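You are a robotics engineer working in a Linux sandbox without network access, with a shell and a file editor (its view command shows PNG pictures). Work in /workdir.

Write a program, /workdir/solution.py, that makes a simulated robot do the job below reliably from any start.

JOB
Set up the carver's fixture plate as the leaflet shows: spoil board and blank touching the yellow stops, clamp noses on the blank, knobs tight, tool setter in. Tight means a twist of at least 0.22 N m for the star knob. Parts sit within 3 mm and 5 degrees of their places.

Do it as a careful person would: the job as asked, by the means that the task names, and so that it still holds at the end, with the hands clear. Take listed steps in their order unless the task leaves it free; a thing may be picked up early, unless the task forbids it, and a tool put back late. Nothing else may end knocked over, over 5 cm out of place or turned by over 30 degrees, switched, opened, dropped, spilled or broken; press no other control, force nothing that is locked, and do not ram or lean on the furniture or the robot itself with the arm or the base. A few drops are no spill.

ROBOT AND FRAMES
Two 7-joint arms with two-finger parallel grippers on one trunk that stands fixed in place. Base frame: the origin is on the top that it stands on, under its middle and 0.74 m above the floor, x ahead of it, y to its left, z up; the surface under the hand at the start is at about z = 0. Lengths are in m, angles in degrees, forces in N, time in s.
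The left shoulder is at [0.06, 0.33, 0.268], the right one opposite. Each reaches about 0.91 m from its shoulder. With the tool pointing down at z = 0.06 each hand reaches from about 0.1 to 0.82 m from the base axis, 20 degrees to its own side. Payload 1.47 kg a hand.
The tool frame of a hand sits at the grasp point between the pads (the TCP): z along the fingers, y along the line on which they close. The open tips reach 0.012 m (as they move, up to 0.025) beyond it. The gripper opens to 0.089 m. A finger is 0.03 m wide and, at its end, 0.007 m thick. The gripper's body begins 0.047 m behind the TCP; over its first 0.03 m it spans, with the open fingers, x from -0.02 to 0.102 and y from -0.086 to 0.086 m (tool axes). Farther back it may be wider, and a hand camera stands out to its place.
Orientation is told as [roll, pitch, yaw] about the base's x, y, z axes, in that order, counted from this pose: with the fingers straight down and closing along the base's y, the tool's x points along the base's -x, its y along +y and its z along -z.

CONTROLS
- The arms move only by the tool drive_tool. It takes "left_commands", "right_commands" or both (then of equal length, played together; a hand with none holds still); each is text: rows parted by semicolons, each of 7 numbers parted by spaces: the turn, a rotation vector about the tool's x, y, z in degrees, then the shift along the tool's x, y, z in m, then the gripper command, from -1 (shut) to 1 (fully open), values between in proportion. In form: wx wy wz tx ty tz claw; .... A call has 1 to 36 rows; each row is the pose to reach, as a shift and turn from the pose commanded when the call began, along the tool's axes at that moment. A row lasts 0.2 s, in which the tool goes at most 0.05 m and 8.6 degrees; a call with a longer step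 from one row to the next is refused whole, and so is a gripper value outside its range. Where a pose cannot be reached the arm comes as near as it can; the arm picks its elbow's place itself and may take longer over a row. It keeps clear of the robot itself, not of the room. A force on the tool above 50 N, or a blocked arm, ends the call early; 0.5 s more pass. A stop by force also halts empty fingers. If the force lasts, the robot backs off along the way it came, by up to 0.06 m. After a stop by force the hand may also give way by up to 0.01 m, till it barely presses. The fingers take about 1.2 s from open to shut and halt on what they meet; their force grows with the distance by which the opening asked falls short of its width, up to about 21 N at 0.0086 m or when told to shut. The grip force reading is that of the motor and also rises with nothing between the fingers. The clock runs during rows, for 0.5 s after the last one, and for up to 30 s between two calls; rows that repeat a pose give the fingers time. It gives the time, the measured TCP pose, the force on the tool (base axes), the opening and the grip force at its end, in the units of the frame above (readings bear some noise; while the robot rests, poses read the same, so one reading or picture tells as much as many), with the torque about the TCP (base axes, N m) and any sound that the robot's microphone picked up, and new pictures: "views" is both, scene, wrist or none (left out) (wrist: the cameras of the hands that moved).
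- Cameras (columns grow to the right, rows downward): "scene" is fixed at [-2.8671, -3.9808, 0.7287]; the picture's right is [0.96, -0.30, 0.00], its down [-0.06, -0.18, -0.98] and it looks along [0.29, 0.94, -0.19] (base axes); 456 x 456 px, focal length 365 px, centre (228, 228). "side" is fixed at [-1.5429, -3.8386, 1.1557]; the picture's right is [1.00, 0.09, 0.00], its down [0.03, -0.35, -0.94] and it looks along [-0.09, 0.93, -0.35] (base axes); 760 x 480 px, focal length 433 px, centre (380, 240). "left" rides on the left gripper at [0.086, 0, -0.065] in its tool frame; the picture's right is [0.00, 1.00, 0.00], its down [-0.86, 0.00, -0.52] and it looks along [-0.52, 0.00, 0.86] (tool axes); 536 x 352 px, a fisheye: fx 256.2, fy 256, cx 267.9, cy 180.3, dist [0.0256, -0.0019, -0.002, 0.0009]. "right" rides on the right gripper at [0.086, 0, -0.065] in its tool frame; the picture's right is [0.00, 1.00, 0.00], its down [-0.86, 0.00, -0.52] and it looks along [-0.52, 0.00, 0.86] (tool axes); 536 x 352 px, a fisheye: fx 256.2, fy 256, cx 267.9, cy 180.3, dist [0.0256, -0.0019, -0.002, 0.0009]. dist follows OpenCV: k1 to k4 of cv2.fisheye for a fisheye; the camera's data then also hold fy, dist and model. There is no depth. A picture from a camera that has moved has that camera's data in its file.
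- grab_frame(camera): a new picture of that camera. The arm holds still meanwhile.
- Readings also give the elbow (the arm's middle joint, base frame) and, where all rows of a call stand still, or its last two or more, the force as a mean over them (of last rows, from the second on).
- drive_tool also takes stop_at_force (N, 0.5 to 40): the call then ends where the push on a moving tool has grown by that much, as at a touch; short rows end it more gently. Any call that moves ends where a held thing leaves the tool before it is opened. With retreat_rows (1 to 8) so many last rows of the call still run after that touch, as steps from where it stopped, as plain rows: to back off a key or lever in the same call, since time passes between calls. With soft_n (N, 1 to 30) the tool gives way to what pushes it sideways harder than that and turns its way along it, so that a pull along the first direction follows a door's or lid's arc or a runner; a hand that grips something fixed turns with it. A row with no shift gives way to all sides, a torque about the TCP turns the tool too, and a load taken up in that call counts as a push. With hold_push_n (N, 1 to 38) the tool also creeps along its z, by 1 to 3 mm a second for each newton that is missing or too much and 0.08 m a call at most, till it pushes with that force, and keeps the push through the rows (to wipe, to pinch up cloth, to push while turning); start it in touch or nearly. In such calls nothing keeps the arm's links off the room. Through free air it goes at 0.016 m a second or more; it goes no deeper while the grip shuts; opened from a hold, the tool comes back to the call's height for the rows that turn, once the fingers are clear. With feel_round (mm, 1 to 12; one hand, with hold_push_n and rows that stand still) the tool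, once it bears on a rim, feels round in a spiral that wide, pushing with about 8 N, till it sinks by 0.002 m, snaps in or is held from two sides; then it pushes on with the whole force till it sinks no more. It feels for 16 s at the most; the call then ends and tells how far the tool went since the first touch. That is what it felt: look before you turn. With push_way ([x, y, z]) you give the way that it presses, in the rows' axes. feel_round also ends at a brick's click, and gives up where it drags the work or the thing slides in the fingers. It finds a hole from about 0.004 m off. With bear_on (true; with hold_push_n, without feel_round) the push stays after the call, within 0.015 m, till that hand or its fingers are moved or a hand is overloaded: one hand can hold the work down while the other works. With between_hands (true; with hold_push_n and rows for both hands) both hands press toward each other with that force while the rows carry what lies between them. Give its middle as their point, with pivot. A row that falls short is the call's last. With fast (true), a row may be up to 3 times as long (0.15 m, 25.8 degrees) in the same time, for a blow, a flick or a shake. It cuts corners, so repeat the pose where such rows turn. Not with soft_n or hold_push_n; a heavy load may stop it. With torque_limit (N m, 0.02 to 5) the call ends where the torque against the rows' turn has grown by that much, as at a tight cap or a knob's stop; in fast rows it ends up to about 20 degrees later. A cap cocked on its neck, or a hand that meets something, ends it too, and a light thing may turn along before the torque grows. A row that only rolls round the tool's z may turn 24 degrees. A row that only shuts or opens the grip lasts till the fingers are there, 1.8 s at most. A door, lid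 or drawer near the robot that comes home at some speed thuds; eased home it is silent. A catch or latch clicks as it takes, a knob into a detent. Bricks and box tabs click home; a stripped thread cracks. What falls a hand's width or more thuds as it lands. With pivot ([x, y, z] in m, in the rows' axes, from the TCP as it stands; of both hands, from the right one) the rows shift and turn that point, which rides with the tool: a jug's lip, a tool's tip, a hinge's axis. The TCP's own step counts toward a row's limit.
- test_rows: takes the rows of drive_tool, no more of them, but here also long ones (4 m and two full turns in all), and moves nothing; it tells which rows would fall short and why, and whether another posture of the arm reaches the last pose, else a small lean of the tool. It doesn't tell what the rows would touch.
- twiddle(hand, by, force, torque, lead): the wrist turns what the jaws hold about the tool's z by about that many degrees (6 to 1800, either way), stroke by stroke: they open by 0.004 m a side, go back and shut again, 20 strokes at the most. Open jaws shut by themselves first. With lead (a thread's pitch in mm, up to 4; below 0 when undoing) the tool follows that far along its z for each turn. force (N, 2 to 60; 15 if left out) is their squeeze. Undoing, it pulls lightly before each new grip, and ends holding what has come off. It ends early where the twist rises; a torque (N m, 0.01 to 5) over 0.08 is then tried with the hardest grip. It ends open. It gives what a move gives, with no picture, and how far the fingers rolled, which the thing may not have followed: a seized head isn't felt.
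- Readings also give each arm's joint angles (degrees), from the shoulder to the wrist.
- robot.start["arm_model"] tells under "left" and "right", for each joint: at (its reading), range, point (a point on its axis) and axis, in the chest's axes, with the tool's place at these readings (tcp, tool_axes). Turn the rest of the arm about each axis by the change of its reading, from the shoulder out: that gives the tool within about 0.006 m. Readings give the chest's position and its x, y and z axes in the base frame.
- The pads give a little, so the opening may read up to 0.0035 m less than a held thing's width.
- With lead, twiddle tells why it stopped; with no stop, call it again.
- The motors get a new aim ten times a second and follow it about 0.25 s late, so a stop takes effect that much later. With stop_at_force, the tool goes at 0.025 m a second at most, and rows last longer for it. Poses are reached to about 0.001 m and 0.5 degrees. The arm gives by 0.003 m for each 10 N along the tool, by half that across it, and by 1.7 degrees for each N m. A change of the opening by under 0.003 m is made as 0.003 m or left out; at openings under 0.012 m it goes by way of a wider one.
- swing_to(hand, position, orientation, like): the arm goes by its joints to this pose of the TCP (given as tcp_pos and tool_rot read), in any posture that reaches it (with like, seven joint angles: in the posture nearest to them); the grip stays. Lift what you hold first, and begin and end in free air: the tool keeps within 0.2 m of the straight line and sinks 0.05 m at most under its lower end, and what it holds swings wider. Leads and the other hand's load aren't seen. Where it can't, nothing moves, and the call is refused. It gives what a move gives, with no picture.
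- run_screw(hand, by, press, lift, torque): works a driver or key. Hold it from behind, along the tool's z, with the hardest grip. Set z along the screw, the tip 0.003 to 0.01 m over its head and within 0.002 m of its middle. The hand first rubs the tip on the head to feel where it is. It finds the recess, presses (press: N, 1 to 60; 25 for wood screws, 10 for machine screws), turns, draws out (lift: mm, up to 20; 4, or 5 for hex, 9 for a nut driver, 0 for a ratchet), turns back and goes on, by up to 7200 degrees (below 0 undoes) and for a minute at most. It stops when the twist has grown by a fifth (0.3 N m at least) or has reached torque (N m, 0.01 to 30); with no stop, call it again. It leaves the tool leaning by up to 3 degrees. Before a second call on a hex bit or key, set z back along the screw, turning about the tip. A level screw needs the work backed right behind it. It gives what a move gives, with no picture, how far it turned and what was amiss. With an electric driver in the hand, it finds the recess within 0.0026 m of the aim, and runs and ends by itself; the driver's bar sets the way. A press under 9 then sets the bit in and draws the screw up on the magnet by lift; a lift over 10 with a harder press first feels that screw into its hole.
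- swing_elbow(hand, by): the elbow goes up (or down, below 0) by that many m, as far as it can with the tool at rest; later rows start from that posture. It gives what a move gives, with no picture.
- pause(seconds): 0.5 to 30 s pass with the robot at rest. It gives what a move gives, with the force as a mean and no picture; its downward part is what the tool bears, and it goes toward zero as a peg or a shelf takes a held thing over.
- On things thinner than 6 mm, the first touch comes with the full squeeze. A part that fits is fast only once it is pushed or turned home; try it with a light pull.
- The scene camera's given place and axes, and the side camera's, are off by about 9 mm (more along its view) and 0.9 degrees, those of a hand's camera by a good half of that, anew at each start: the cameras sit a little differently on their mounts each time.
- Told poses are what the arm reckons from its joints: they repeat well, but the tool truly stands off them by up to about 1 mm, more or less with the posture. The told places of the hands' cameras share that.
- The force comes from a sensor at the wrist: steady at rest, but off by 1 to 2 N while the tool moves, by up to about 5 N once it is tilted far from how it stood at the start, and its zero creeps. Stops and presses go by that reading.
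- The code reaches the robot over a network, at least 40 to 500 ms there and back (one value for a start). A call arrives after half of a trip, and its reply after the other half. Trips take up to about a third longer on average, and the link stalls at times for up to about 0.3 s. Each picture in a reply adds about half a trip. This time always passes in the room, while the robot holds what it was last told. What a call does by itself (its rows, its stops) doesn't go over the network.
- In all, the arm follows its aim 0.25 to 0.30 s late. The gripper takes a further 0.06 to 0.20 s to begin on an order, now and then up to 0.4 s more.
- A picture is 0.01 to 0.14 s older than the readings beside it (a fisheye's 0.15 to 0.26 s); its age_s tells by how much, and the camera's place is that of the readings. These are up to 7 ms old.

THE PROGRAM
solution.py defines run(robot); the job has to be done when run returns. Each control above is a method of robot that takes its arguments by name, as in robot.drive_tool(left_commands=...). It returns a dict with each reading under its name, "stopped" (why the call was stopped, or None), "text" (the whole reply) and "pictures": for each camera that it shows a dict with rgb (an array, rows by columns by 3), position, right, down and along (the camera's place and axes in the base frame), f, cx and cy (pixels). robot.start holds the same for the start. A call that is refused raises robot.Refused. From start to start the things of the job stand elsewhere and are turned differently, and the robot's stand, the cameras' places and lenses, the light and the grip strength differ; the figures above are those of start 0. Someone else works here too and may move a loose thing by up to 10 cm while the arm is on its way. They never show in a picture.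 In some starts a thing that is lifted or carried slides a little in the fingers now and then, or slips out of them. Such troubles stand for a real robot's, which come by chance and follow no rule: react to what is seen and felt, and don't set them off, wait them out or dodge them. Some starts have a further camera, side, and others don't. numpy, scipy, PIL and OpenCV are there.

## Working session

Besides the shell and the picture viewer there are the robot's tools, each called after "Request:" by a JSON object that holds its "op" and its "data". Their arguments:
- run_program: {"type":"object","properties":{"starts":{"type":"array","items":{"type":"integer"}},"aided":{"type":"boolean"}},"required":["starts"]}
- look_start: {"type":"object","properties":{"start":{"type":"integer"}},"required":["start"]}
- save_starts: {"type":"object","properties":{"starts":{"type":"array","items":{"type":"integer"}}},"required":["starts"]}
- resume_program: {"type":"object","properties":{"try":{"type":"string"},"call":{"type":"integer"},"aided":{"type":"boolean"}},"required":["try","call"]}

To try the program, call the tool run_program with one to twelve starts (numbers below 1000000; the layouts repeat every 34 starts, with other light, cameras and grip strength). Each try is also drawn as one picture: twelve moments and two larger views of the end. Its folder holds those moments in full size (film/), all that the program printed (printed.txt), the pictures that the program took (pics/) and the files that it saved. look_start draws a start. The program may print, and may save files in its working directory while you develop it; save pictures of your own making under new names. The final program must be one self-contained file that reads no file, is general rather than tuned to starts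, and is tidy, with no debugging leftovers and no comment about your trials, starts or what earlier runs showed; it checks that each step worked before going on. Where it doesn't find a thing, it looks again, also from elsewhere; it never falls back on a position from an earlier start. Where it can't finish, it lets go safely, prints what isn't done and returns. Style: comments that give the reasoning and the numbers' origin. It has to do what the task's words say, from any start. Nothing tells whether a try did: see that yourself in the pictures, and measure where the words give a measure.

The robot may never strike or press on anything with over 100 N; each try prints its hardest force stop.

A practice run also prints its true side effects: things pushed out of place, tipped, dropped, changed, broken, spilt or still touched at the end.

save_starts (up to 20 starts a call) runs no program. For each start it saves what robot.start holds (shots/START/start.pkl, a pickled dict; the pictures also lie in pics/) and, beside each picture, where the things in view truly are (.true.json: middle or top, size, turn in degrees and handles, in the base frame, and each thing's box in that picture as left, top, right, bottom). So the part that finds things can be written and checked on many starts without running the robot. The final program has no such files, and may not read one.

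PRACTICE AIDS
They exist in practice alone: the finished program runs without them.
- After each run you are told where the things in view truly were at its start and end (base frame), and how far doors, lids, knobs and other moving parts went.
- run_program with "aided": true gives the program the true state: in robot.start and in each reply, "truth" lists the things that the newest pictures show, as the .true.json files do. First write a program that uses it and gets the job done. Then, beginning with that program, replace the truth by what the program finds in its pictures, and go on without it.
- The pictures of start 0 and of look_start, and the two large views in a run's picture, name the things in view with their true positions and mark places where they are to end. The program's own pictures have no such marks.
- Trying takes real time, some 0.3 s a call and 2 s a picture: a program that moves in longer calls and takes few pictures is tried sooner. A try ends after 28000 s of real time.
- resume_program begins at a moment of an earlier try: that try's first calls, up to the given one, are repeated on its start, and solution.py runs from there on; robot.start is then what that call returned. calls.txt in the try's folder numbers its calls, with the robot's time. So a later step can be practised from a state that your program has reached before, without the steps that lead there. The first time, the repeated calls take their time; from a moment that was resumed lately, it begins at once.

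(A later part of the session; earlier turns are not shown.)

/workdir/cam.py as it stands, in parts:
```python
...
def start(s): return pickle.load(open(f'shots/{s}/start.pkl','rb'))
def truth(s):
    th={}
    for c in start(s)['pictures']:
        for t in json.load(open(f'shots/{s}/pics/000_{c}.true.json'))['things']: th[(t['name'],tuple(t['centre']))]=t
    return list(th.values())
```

```bash
cd /workdir && cat kin.py base.py cam.py t3.py mp.py
```

```text
import numpy as np
from scipy.spatial.transform import Rotation as Rot
class Kin:
    def __init__(s,start,h):
        m=start['arm_model'][h];C=np.array(start['chest axes']).T;o=np.array(start['chest position'])
        s.q0=np.radians(m['at']);s.lim=np.radians(m['range'])
        s.pt=np.array(m['point'])@C.T+o;s.ax=np.array(m['axis'])@C.T;s.ax/=np.linalg.norm(s.ax,axis=1)[:,None]
        s.tcp=C@m['tcp']+o;s.R=Rot.from_matrix(C@np.array(m['tool_axes']).T).as_matrix()
        s.K=np.array([np.cross(np.eye(3),a) for a in s.ax]);s.K2=s.K@s.K
    def fk(s,q):
        q=np.atleast_2d(q);n=len(q);R=np.tile(np.eye(3),(n,1,1));t=np.zeros((n,3));P=[];A=[]
        for j in range(7):
            P.append(R@s.pt[j]+t);A.append(R@s.ax[j]);d=(q[:,j]-s.q0[j])[:,None,None]
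            R=R@(np.eye(3)+np.sin(d)*s.K[j]+(1-np.cos(d))*s.K2[j]);t=P[-1]-R@s.pt[j]
        return R@s.tcp+t,R@s.R,np.stack(P,1),np.stack(A,1)
    def ik(s,p,R,q,it=40):
        q=np.atleast_2d(q).astype(float).copy()
        for _ in range(it):
            tp,tR,P,A=s.fk(q)
            e=np.hstack([p-tp,0.3*Rot.from_matrix(R@tR.transpose(0,2,1)).as_rotvec()])
            if np.abs(e).max()<1e-5:break
            J=np.concatenate([np.cross(A,tp[:,None]-P),0.3*A],2).transpose(0,2,1)
            dq=(J.transpose(0,2,1)@np.linalg.solve(J@J.transpose(0,2,1)+1e-5*np.eye(6),e[...,None]))[...,0]
            q+=dq/np.maximum(1,np.abs(dq).max(1,keepdims=True)/0.3)
        return q,np.linalg.norm(e,axis=1)
import numpy as np, pickle, time
from scipy.spatial.transform import Rotation as Rot
R0=np.diag([-1.,1,-1])
def RPY(r,p,y): return Rot.from_euler('xyz',[r,p,y],degrees=True).as_matrix()@R0
class Arm:
    def __init__(s,robot,h):
        s.robot=robot;s.h=h;s.last=robot.start;s.sync();s.g=s.last[h+'_opening']/0.089*2-1
    def pose(s): return np.array(s.last[s.h+'_tcp_pos']),RPY(*s.last[s.h+'_tool_rot'])
    def sync(s): s.p,s.R=s.pose()
    def rows(s,poses):
        out=[]
        for p,R,g in poses:
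            w=Rot.from_matrix(s.R.T@R).as_rotvec(degrees=True);t=s.R.T@(p-s.p)
            out.append(' '.join(f'{v:.5f}' for v in [*w,*t,g]))
        return ';'.join(out)
    def go(s,p=None,R=None,g=None,step=0.04,views='none',hold=0,**kw):
        p=s.p if p is None else np.array(p,float);R=s.R if R is None else R
        g=s.g if g is None else g
        w=Rot.from_matrix(s.R.T@R).as_rotvec()
        n=max(1,int(np.ceil(max(np.linalg.norm(p-s.p)/step,np.degrees(np.linalg.norm(w))/8))))
        ps=[(s.p+(p-s.p)*k/n,s.R@Rot.from_rotvec(w*k/n).as_matrix(),g) for k in range(1,n+1)]
        ps+=[ps[-1]]*hold
        s.g=g
        while ps:
            c,ps=ps[:36],ps[36:]
            s.last=s.robot.drive_tool(**{s.h+'_commands':s.rows(c)},views=views if not ps else 'none',**kw)
            if s.last['stopped']:
                s.sync();print('STOP',s.last['stopped']);break
            s.p,s.R=c[-1][0],c[-1][1]
        return s.last
    def err(s):
        p,R=s.pose();return np.round((p-s.p)*1000,2),np.round(Rot.from_matrix(R@s.R.T).as_rotvec(degrees=True),2)
CAM=np.array([0.086,0,-0.065]);LOOK=np.array([-0.516,0,0.856])
def aim(target,R,d): return np.array(target)-R@(CAM+LOOK*d)
import numpy as np,cv2,pickle,json
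def proj(c,P):
    R=np.array([c['right'],c['down'],c['along']]);q=(np.asarray(P)-c['position'])@R.T
    r=np.hypot(q[...,0],q[...,1])+1e-12;th=np.arctan2(r,q[...,2]);k=c['dist'];t2=th*th
    d=th*(1+t2*(k[0]+t2*(k[1]+t2*(k[2]+t2*k[3]))))/r
    return np.stack([c['cx']+c['f']*q[...,0]*d,c['cy']+c['fy']*q[...,1]*d],-1),th
def ortho(c,x0,x1,y0,y1,res,z=0):
    X,Y=np.meshgrid(np.arange(x1,x0,-res),np.arange(y1,y0,-res),indexing='ij')
    uv,th=proj(c,np.stack([X,Y,X*0+z],-1));uv[th>1.3]=-9
    return cv2.remap(c['rgb'],uv[...,0].astype('f4'),uv[...,1].astype('f4'),cv2.INTER_LINEAR)
def start(s): return pickle.load(open(f'shots/{s}/start.pkl','rb'))
def truth(s):
    th={}
    for c in start(s)['pictures']:
        for t in json.load(open(f'shots/{s}/pics/000_{c}.true.json'))['things']: th[(t['name'],tuple(t['centre']))]=t
    return list(th.values())
exec(open('src/a_parts.py').read()+open('src/b_vision.py').read())
import cam,time
for s in range(34):
    d=cam.start(s);vs=[];t0=time.time()
    for h in('left','right'):
        T=pose(Rotation.from_euler('xyz',d[h+'_tool_rot'],degrees=True).as_matrix(),d[h+'_tcp_pos'])@TOOL_DOWN
        v=View(d['pictures'][h],T,CAMERA_MOUNT,bench_tint(d['pictures'][h]['rgb']),.089)
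        v.clear&=~v.cover([apply(T,box(*b)) for b in hand_boxes(.089)[:9]],4);vs.append(v)
    P=find_plate(vs)
    if P is None: print(s,'none');continue
    o=P[:3,3]*[1,1,0]
    e=[bench_edge(vs,o,Y,np.linspace(-.15,.3,40)),bench_edge(vs,o,-Y,np.linspace(-.3,.15,40)),bench_edge(vs,o,X,np.r_[np.linspace(-.5,-.3,20),np.linspace(.3,.5,20)])]
    L=find_leaflet(vs,P);c=apply(L,[.0965,0,0]);t=[(t['centre'][:2],t['yaw']+90) for t in cam.truth(s) if t['name']=='leaflet']
    print(s,P[:2,3].round(3),round(np.degrees(np.arctan2(P[1,0],P[0,0])),1),[x and round(float(x),3) for x in e],c[:2].round(3),round(np.degrees(np.arctan2(L[1,0],L[0,0])),1),t,round(time.time()-t0,1))
import sys,cv2,numpy as np
out,cols,sc=sys.argv[1],int(sys.argv[2]),float(sys.argv[3])
ims=[]
for f in sys.argv[4:]:
    im=cv2.imread(f)
    if '/film/' not in f: im=im[::-1,::-1]
    im=cv2.resize(im,None,fx=sc,fy=sc,interpolation=cv2.INTER_CUBIC if sc>1 else cv2.INTER_AREA)
    cv2.putText(im,f.split('/')[-1][:-4],(3,14),0,.5,(255,0,255),1);ims.append(im)
while len(ims)%cols: ims.append(ims[0]*0)
cv2.imwrite(out,np.vstack([np.hstack(ims[i:i+cols]) for i in range(0,len(ims),cols)]))
```

View /workdir/start0/pics/000_left.png

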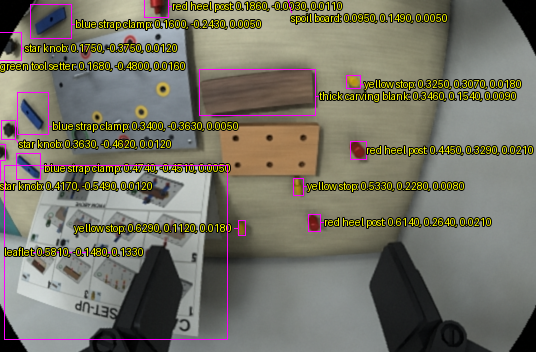

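View /workdir/v/lay.png

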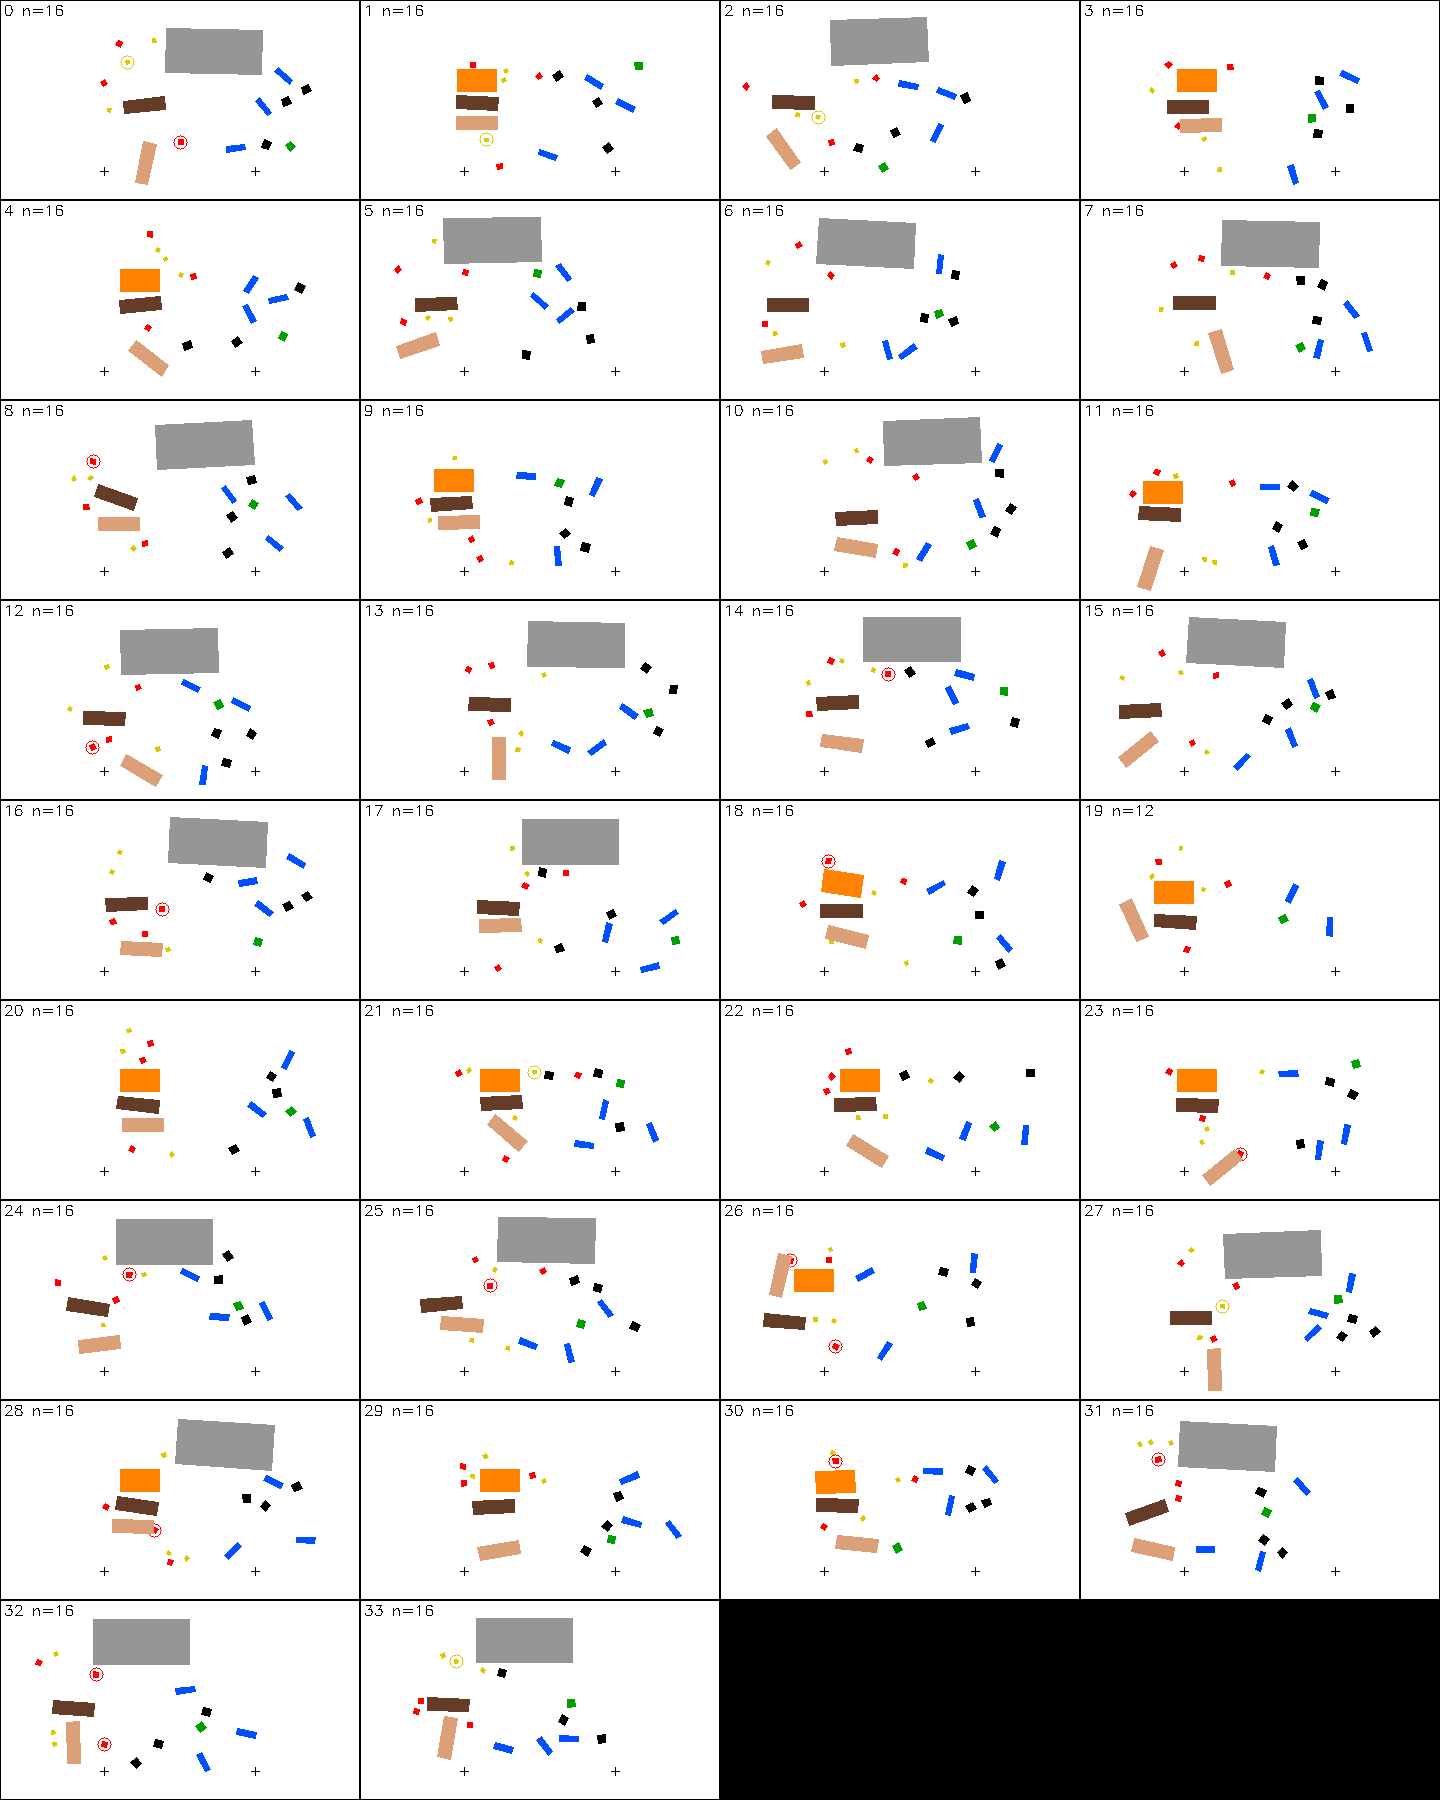

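```bash
cd /workdir && python3 -c "
import cam,json
d=cam.start(0)
print(d.keys())
print(json.dumps(d['arm_model'],default=lambda x:x.tolist()))
for t in cam.truth(0): print(t)
"; ls runs/006_start0 runs/006_start0/film | head -60; cat e4.py
```

```text
dict_keys(['stopped', 'text', 'time_s', 'left_tcp_pos', 'left_tool_rot', 'left_force', 'left_wrist_torque', 'left_opening', 'left_gripper_force', 'left_joint angles', 'left_elbow', 'right_tcp_pos', 'right_tool_rot', 'right_force', 'right_wrist_torque', 'right_opening', 'right_gripper_force', 'right_joint angles', 'right_elbow', 'chest position', 'chest axes', 'pictures', 'arm_model'])
{"left": {"at": [26.22, -27.97, 1.49, 120.05, 0.67, 87.93, -152.51], "range": [[-175.0, 175.0], [-116.0, 118.0], [-175.0, 175.0], [-3.0, 181.0], [-175.0, 175.0], [-95.0, 178.0], [-175.0, 175.0]], "point": [[0.06, 0.33, 0.0], [0.06, 0.33, 0.0], [-0.0633, 0.3907, 0.2588], [-0.0223, 0.369, 0.2834], [0.2833, 0.2088, 0.3484], [0.2833, 0.2088, 0.3484], [0.3507, 0.1737, 0.2514]], "axis": [[0.0, 0.0, -1.0], [0.4418, 0.8971, 0.0], [0.4208, -0.2072, -0.8832], [0.4623, 0.8867, 0.0122], [-0.8864, 0.4616, 0.0363], [0.4619, 0.8869, 0.0005], [-0.0001, -0.0005, 1.0]], "slides": [false, false, false, false, false, false, false], "tcp": [0.3507, 0.1738, 0.1016], "tool_axes": [[-1.0, 0.0004, -0.0001], [0.0004, 1.0, 0.0005], [0.0001, 0.0005, -1.0]]}, "right": {"at": [59.09, -26.01, -21.41, 120.31, -9.26, 84.18, -139.44], "range": [[-175.0, 175.0], [-116.0, 118.0], [-175.0, 175.0], [-3.0, 181.0], [-175.0, 175.0], [-95.0, 178.0], [-175.0, 175.0]], "point": [[0.06, -0.33, 0.0], [0.06, -0.33, 0.0], [-0.006, -0.4403, 0.2634], [0.033, -0.4124, 0.2848], [0.3056, -0.195, 0.3263], [0.3056, -0.195, 0.3263], [0.3633, -0.1455, 0.2293]], "axis": [[0.0, 0.0, 1.0], [-0.858,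 0.5137, 0.0], [-0.2253, -0.3763, 0.8987], [-0.6302, 0.7597, 0.1601], [0.7551, 0.6477, -0.1011], [-0.6511, 0.759, 0.0001], [0.0001, 0.0002, -1.0]], "slides": [false, false, false, false, false, false, false], "tcp": [0.3634, -0.1455, 0.0795], "tool_axes": [[-1.0, -0.001, -0.0001], [-0.001, 1.0, 0.0002], [0.0001, 0.0002, -1.0]]}}
{'name': 'yellow stop', 'centre': [0.533, 0.228, 0.008], 'size': [0.016, 0.016, 0.036], 'yaw': -79.0, 'tilt': 90, 'foot_top_z': [-0.003, 0.019]}
{'name': 'red heel post', 'centre': [0.614, 0.264, 0.021], 'size': [0.022, 0.022, 0.041], 'yaw': 148.0, 'tilt': 0, 'foot_top_z': [0.0, 0.041]}
{'name': 'blue strap clamp', 'centre': [0.474, -0.451, 0.005], 'size': [0.024, 0.082, 0.01], 'yaw': -41.0, 'tilt': 0, 'foot_top_z': [0.0, 0.01]}
{'name': 'yellow stop', 'centre': [0.325, 0.307, 0.018], 'size': [0.016, 0.016, 0.036], 'yaw': 171.0, 'tilt': 0, 'foot_top_z': [0.0, 0.036]}
{'name': 'red heel post', 'centre': [0.186, -0.003, 0.011], 'size': [0.022, 0.022, 0.041], 'yaw': 91.0, 'tilt': 90, 'foot_top_z': [-0.002, 0.024]}
{'name': 'blue strap clamp', 'centre': [0.34, -0.363, 0.005], 'size': [0.024, 0.082, 0.01], 'yaw': 128.0, 'tilt': 0, 'foot_top_z': [0.0, 0.01]}
{'name': 'yellow stop', 'centre': [0.629, 0.112, 0.018], 'size': [0.016, 0.016, 0.036], 'yaw': 94.0, 'tilt': 0, 'foot_top_z': [0.0, 0.036]}
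{'name': 'red heel post', 'centre': [0.445, 0.329, 0.021], 'size': [0.022, 0.022, 0.041], 'yaw': 36.0, 'tilt': 0, 'foot_top_z': [0.0, 0.041]}
{'name': 'blue strap clamp', 'centre': [0.16, -0.243, 0.005], 'size': [0.024, 0.082, 0.01], 'yaw': 8.0, 'tilt': 0, 'foot_top_z': [0.0, 0.01]}
{'name': 'spoil board', 'centre': [0.095, 0.149, 0.005], 'size': [0.18, 0.056, 0.01], 'yaw': 168.0, 'tilt': 0, 'foot_top_z': [0.0, 0.01], 'box': [589, 210, 612, 214]}
{'name': 'thick carving blank', 'centre': [0.346, 0.154, 0.009], 'size': [0.18, 0.056, 0.018], 'yaw': -84.0, 'tilt': 0, 'foot_top_z': [0.0, 0.018], 'box': [628, 210, 637, 215]}
{'name': 'green tool setter', 'centre': [0.168, -0.48, 0.016], 'size': [0.032, 0.032, 0.031], 'yaw': 41.0, 'tilt': 0, 'foot_top_z': [0.0, 0.031]}
{'name': 'star knob', 'centre': [0.363, -0.462, 0.012], 'size': [0.035, 0.032, 0.023], 'yaw': 110.0, 'tilt': 0, 'foot_top_z': [0.0, 0.023]}
{'name': 'star knob', 'centre': [0.417, -0.549, 0.012], 'size': [0.035, 0.032, 0.023], 'yaw': 112.0, 'tilt': 0, 'foot_top_z': [0.0, 0.023]}
{'name': 'star knob', 'centre': [0.175, -0.375, 0.012], 'size': [0.035, 0.032, 0.023], 'yaw': -22.0, 'tilt': 0, 'foot_top_z': [0.0, 0.023]}
{'name': 'leaflet', 'centre': [0.581, -0.148, 0.133], 'size': [0.42, 0.193, 0.265], 'yaw': -91.0, 'tilt': 0, 'foot_top_z': [0.0, 0.265], 'box': [650, 187, 703, 233]}
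runs/006_start0:
calls.txt
film
film.png
log.pkl
pics
printed.txt
solution.py

runs/006_start0/film:
00_0s.png
01_18s.png
02_35s.png
03_48s.png
04_66s.png
05_82s.png
06_97s.png
07_117s.png
08_140s.png
09_157s.png
10_188s.png
11_218s.png
def rpy(R): return list(Rot.from_matrix(R@R0).as_euler('xyz',degrees=True))
def run(robot):
    L,Rr=Arm(robot,'left'),Arm(robot,'right')
    log=[];KK={h:Kin(robot.start,h) for h in('left','right')}
    def sw(a,p,R,tag=None,off=0):
        K=KK[a.h];p=np.array(p)
        h=np.arctan2(p[1]-K.pt[0][1],p[0]-0.06);sg=K.ax[0][2]
        S=np.array([[sg*h+off,0.2,-off,2.2,j5,0.8,j7] for j7 in(-2,-.7,.7,2) for j5 in(-1,0,1)])
        q,e=K.ik(p,R,S);q[:,6]=(q[:,6]+np.pi)%(2*np.pi)-np.pi
        q=q[np.argmin(e*1000+np.abs(q[:,2]+off)+np.abs(q[:,4])*.3+10*((q<K.lim[:,0])|(q>K.lim[:,1])).any(1))]
        try:
            a.last=robot.swing_to(hand=a.h,position=list(p),orientation=rpy(R),like=list(np.degrees(q)))
        except robot.Refused as e: print('refused',tag,e);return
        a.p,a.R=np.array(p),R
        if a.last['stopped']:print(tag,a.last['stopped'])
        if tag: log.append((tag,a.h,a.go(hold=1,views='wrist')))
    c=np.array([0.33,-0.1,0.018])
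    sw(Rr,[0.3,-0.5,0.25],RPY(0,0,-90))
    for yaw,d,dy,pit in((0,0.25,0,0),(90,0.22,0,0),(180,0.24,0,0),(270,0.24,0,0),(90,0.25,0.0,-25),(45,0.2,0.0,25)):
        R=RPY(0,pit,yaw);sw(L,aim(c+[0,dy,0],R,d),R,'cal')
    sw(L,[0.42,0.2,0.25],RPY(0,0,90))
    # the left arm seen by the right camera
    for p,R in(([0.45,-0.3,0.35],RPY(0,-55,90)),([0.25,-0.3,0.4],RPY(0,-55,90)),([0.55,-0.15,0.5],RPY(0,-40,130)),([0.35,-0.25,0.25],RPY(0,-35,150)),([0.3,-0.1,0.25],RPY(0,0,180))):
        sw(Rr,p,R,'arm')
    sw(Rr,[0.3,-0.25,0.25],RPY(0,0,90))
    sw(L,[0.36,0.1,0.2],RPY(0,0,90))
    for yaw,g in((90,1),(180,1),(90,-0.3),(180,-0.3),(270,0.3)):
        sw(L,[0.36,0.1,0.2],RPY(0,0,yaw));L.go(g=g,hold=6)
        sw(Rr,[0.36,-0.07,0.24],RPY(0,-59,90),'grip')
    sw(Rr,[0.3,-0.25,0.25],RPY(0,0,90))
    L.go(g=1,hold=6);sw(L,[0.45,0.3,0.35],RPY(0,0,90))
    for tag,t,yaws in(('stud',[0.283,-0.053,0.06],(0,-90,-180)),('stud',[0.383,-0.10,0.06],(0,-90,90)),('red',[0.186,-0.003,0.011],(0,-60,-120,-200)),('clamp',[0.34,-0.363,0.005],(-45,-135,-225,-315)),('knob',[0.363,-0.462,0.012],(-60,-180,-300)),('setter',[0.168,-0.48,0.016],())):
        for y in yaws:
            R=RPY(0,-15 if tag in('knob','stud') else 0,y);sw(Rr,aim(t,R,0.175),R,tag)
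    sw(Rr,[0.3,-0.45,0.12],RPY(0,0,-180),'setter');sw(Rr,[0.26,-0.5,0.10],RPY(0,-10,-200),'setter')
    sw(Rr,[0.3,-0.45,0.25],RPY(0,0,-90))
    for tag,t,yaws in(('yellow',[0.533,0.228,0.008],(30,90,150)),('yellow2',[0.325,0.307,0.018],(90,150)),('red2',[0.445,0.329,0.021],(40,90,150))):
        for y in yaws:
            R=RPY(0,0,y);sw(L,aim(t,R,0.16),R,tag,0.2)
    pickle.dump(log,open('log.pkl','wb'))
```

```bash
cd /workdir && df -h . | tail -1 && cat runs/006_start0/calls.txt | head -20 && ls runs/006_start0/pics | head -6 && cat runs/006_start0/printed.txt | head -20 && python3 - <<'E'
import pickle
log=pickle.load(open('runs/006_start0/log.pkl','rb'))
t,h,r=log[0]
print({k:v for k,v in r.items() if k!='pictures'})
print({k:(v if k!='rgb' else v.shape) for k,v in r['pictures'][h].items()})
E
```

```text
/dev/vda        252G  1.6G   80G   2% /
1 2.7 s swing_to
2 4.5 s swing_to
3 5.7 s drive_tool
4 8.5 s swing_to
5 9.8 s drive_tool
6 12.6 s swing_to
7 13.8 s drive_tool
8 16.7 s swing_to
9 17.9 s drive_tool
10 22.3 s swing_to
11 23.6 s drive_tool
12 26.5 s swing_to
13 27.7 s drive_tool
14 29.6 s swing_to
15 34.3 s swing_to
16 35.5 s drive_tool
17 37.4 s swing_to
18 38.6 s drive_tool
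19 40.7 s swing_to
20 42.0 s drive_tool
000_left.json
000_left.png
000_right.json
000_right.png
000_scene.json
000_scene.png
refused arm it found no way there; nothing moved
{'stopped': None, 'text': "time_s: 5.7\nleft_tcp_pos: [0.2874, -0.1, 0.167]\nleft_tool_rot: [-0.1, 0.1, -0.1]\nleft_force: [0.1, 0.0, 0.1]\nleft_mean force: [0.05, -0.2, 0.32]\nleft_wrist_torque: [0.0, 0.01, 0.0]\nleft_opening: 0.0887\nleft_gripper_force: 0.0\nleft_joint angles: [63.9, 7.0, -1.8, 119.0, 0.4, 54.0, -118.3]\nleft_elbow: [0.1002, 0.2519, 0.552]\nright_tcp_pos: [0.2995, -0.5, 0.2501]\nright_tool_rot: [0.0, -0.1, -90.1]\nright_force: [-0.1, 0.0, -0.3]\nright_mean force: [-0.04, 0.13, -0.19]\nright_wrist_torque: [0.01, -0.02, 0.01]\nright_opening: 0.0887\nright_gripper_force: 0.0\nright_joint angles: [-35.0, -36.5, -0.2, 145.4, -0.2, 70.9, -125.0]\nright_elbow: [-0.048, -0.2542, 0.535]\nleft joints allow a turn about the tool's z of: [60.0, -290.0]\nchest position: [-0.0, 0.0, 0.268]\nchest axes: [[1.0, 0.0, 0.0], [0.0, 1.0, 0.0], [0.0, 0.0, 1.0]]", 'time_s': 5.7, 'left_tcp_pos': [0.2874, -0.1, 0.167], 'left_tool_rot': [-0.1, 0.1, -0.1], 'left_force': [0.1, 0.0, 0.1], 'left_mean force': [0.05, -0.2, 0.32], 'left_wrist_torque': [0.0, 0.01, 0.0], 'left_opening': 0.0887, 'left_gripper_force': 0.0, 'left_joint angles': [63.9, 7.0, -1.8, 119.0, 0.4, 54.0, -118.3], 'left_elbow': [0.1002, 0.2519, 0.552], 'right_tcp_pos': [0.2995, -0.5, 0.2501], 'right_tool_rot': [0.0, -0.1, -90.1], 'right_force': [-0.1, 0.0, -0.3], 'right_mean force': [-0.04, 0.13, -0.19], 'right_wrist_torque': [0.01, -0.02, 0.01], 'right_opening': 0.0887, 'right_gripper_force': 0.0, 'right_joint angles': [-35.0, -36.5, -0.2, 145.4, -0.2, 70.9, -125.0], 'right_elbow': [-0.048, -0.2542, 0.535], "left joints allow a turn about the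 tool's z of": [60.0, -290.0], 'chest position': [-0.0, 0.0, 0.268], 'chest axes': [[1.0, 0.0, 0.0], [0.0, 1.0, 0.0], [0.0, 0.0, 1.0]]}
{'position': array([ 0.2014, -0.1002,  0.2325]), 'right': array([ 2.0e-04,  1.0e+00, -2.1e-03]), 'down': array([0.8571, 0.001 , 0.5152]), 'along': array([ 0.5152, -0.0019, -0.8571]), 'f': 256.2, 'cx': 267.9, 'cy': 180.3, 'fy': 256.0, 'dist': array([ 0.0256, -0.0019, -0.002 ,  0.0009]), 'model': 'fisheye', 'age_s': 0.241, 'rgb': (352, 536, 3)}
```

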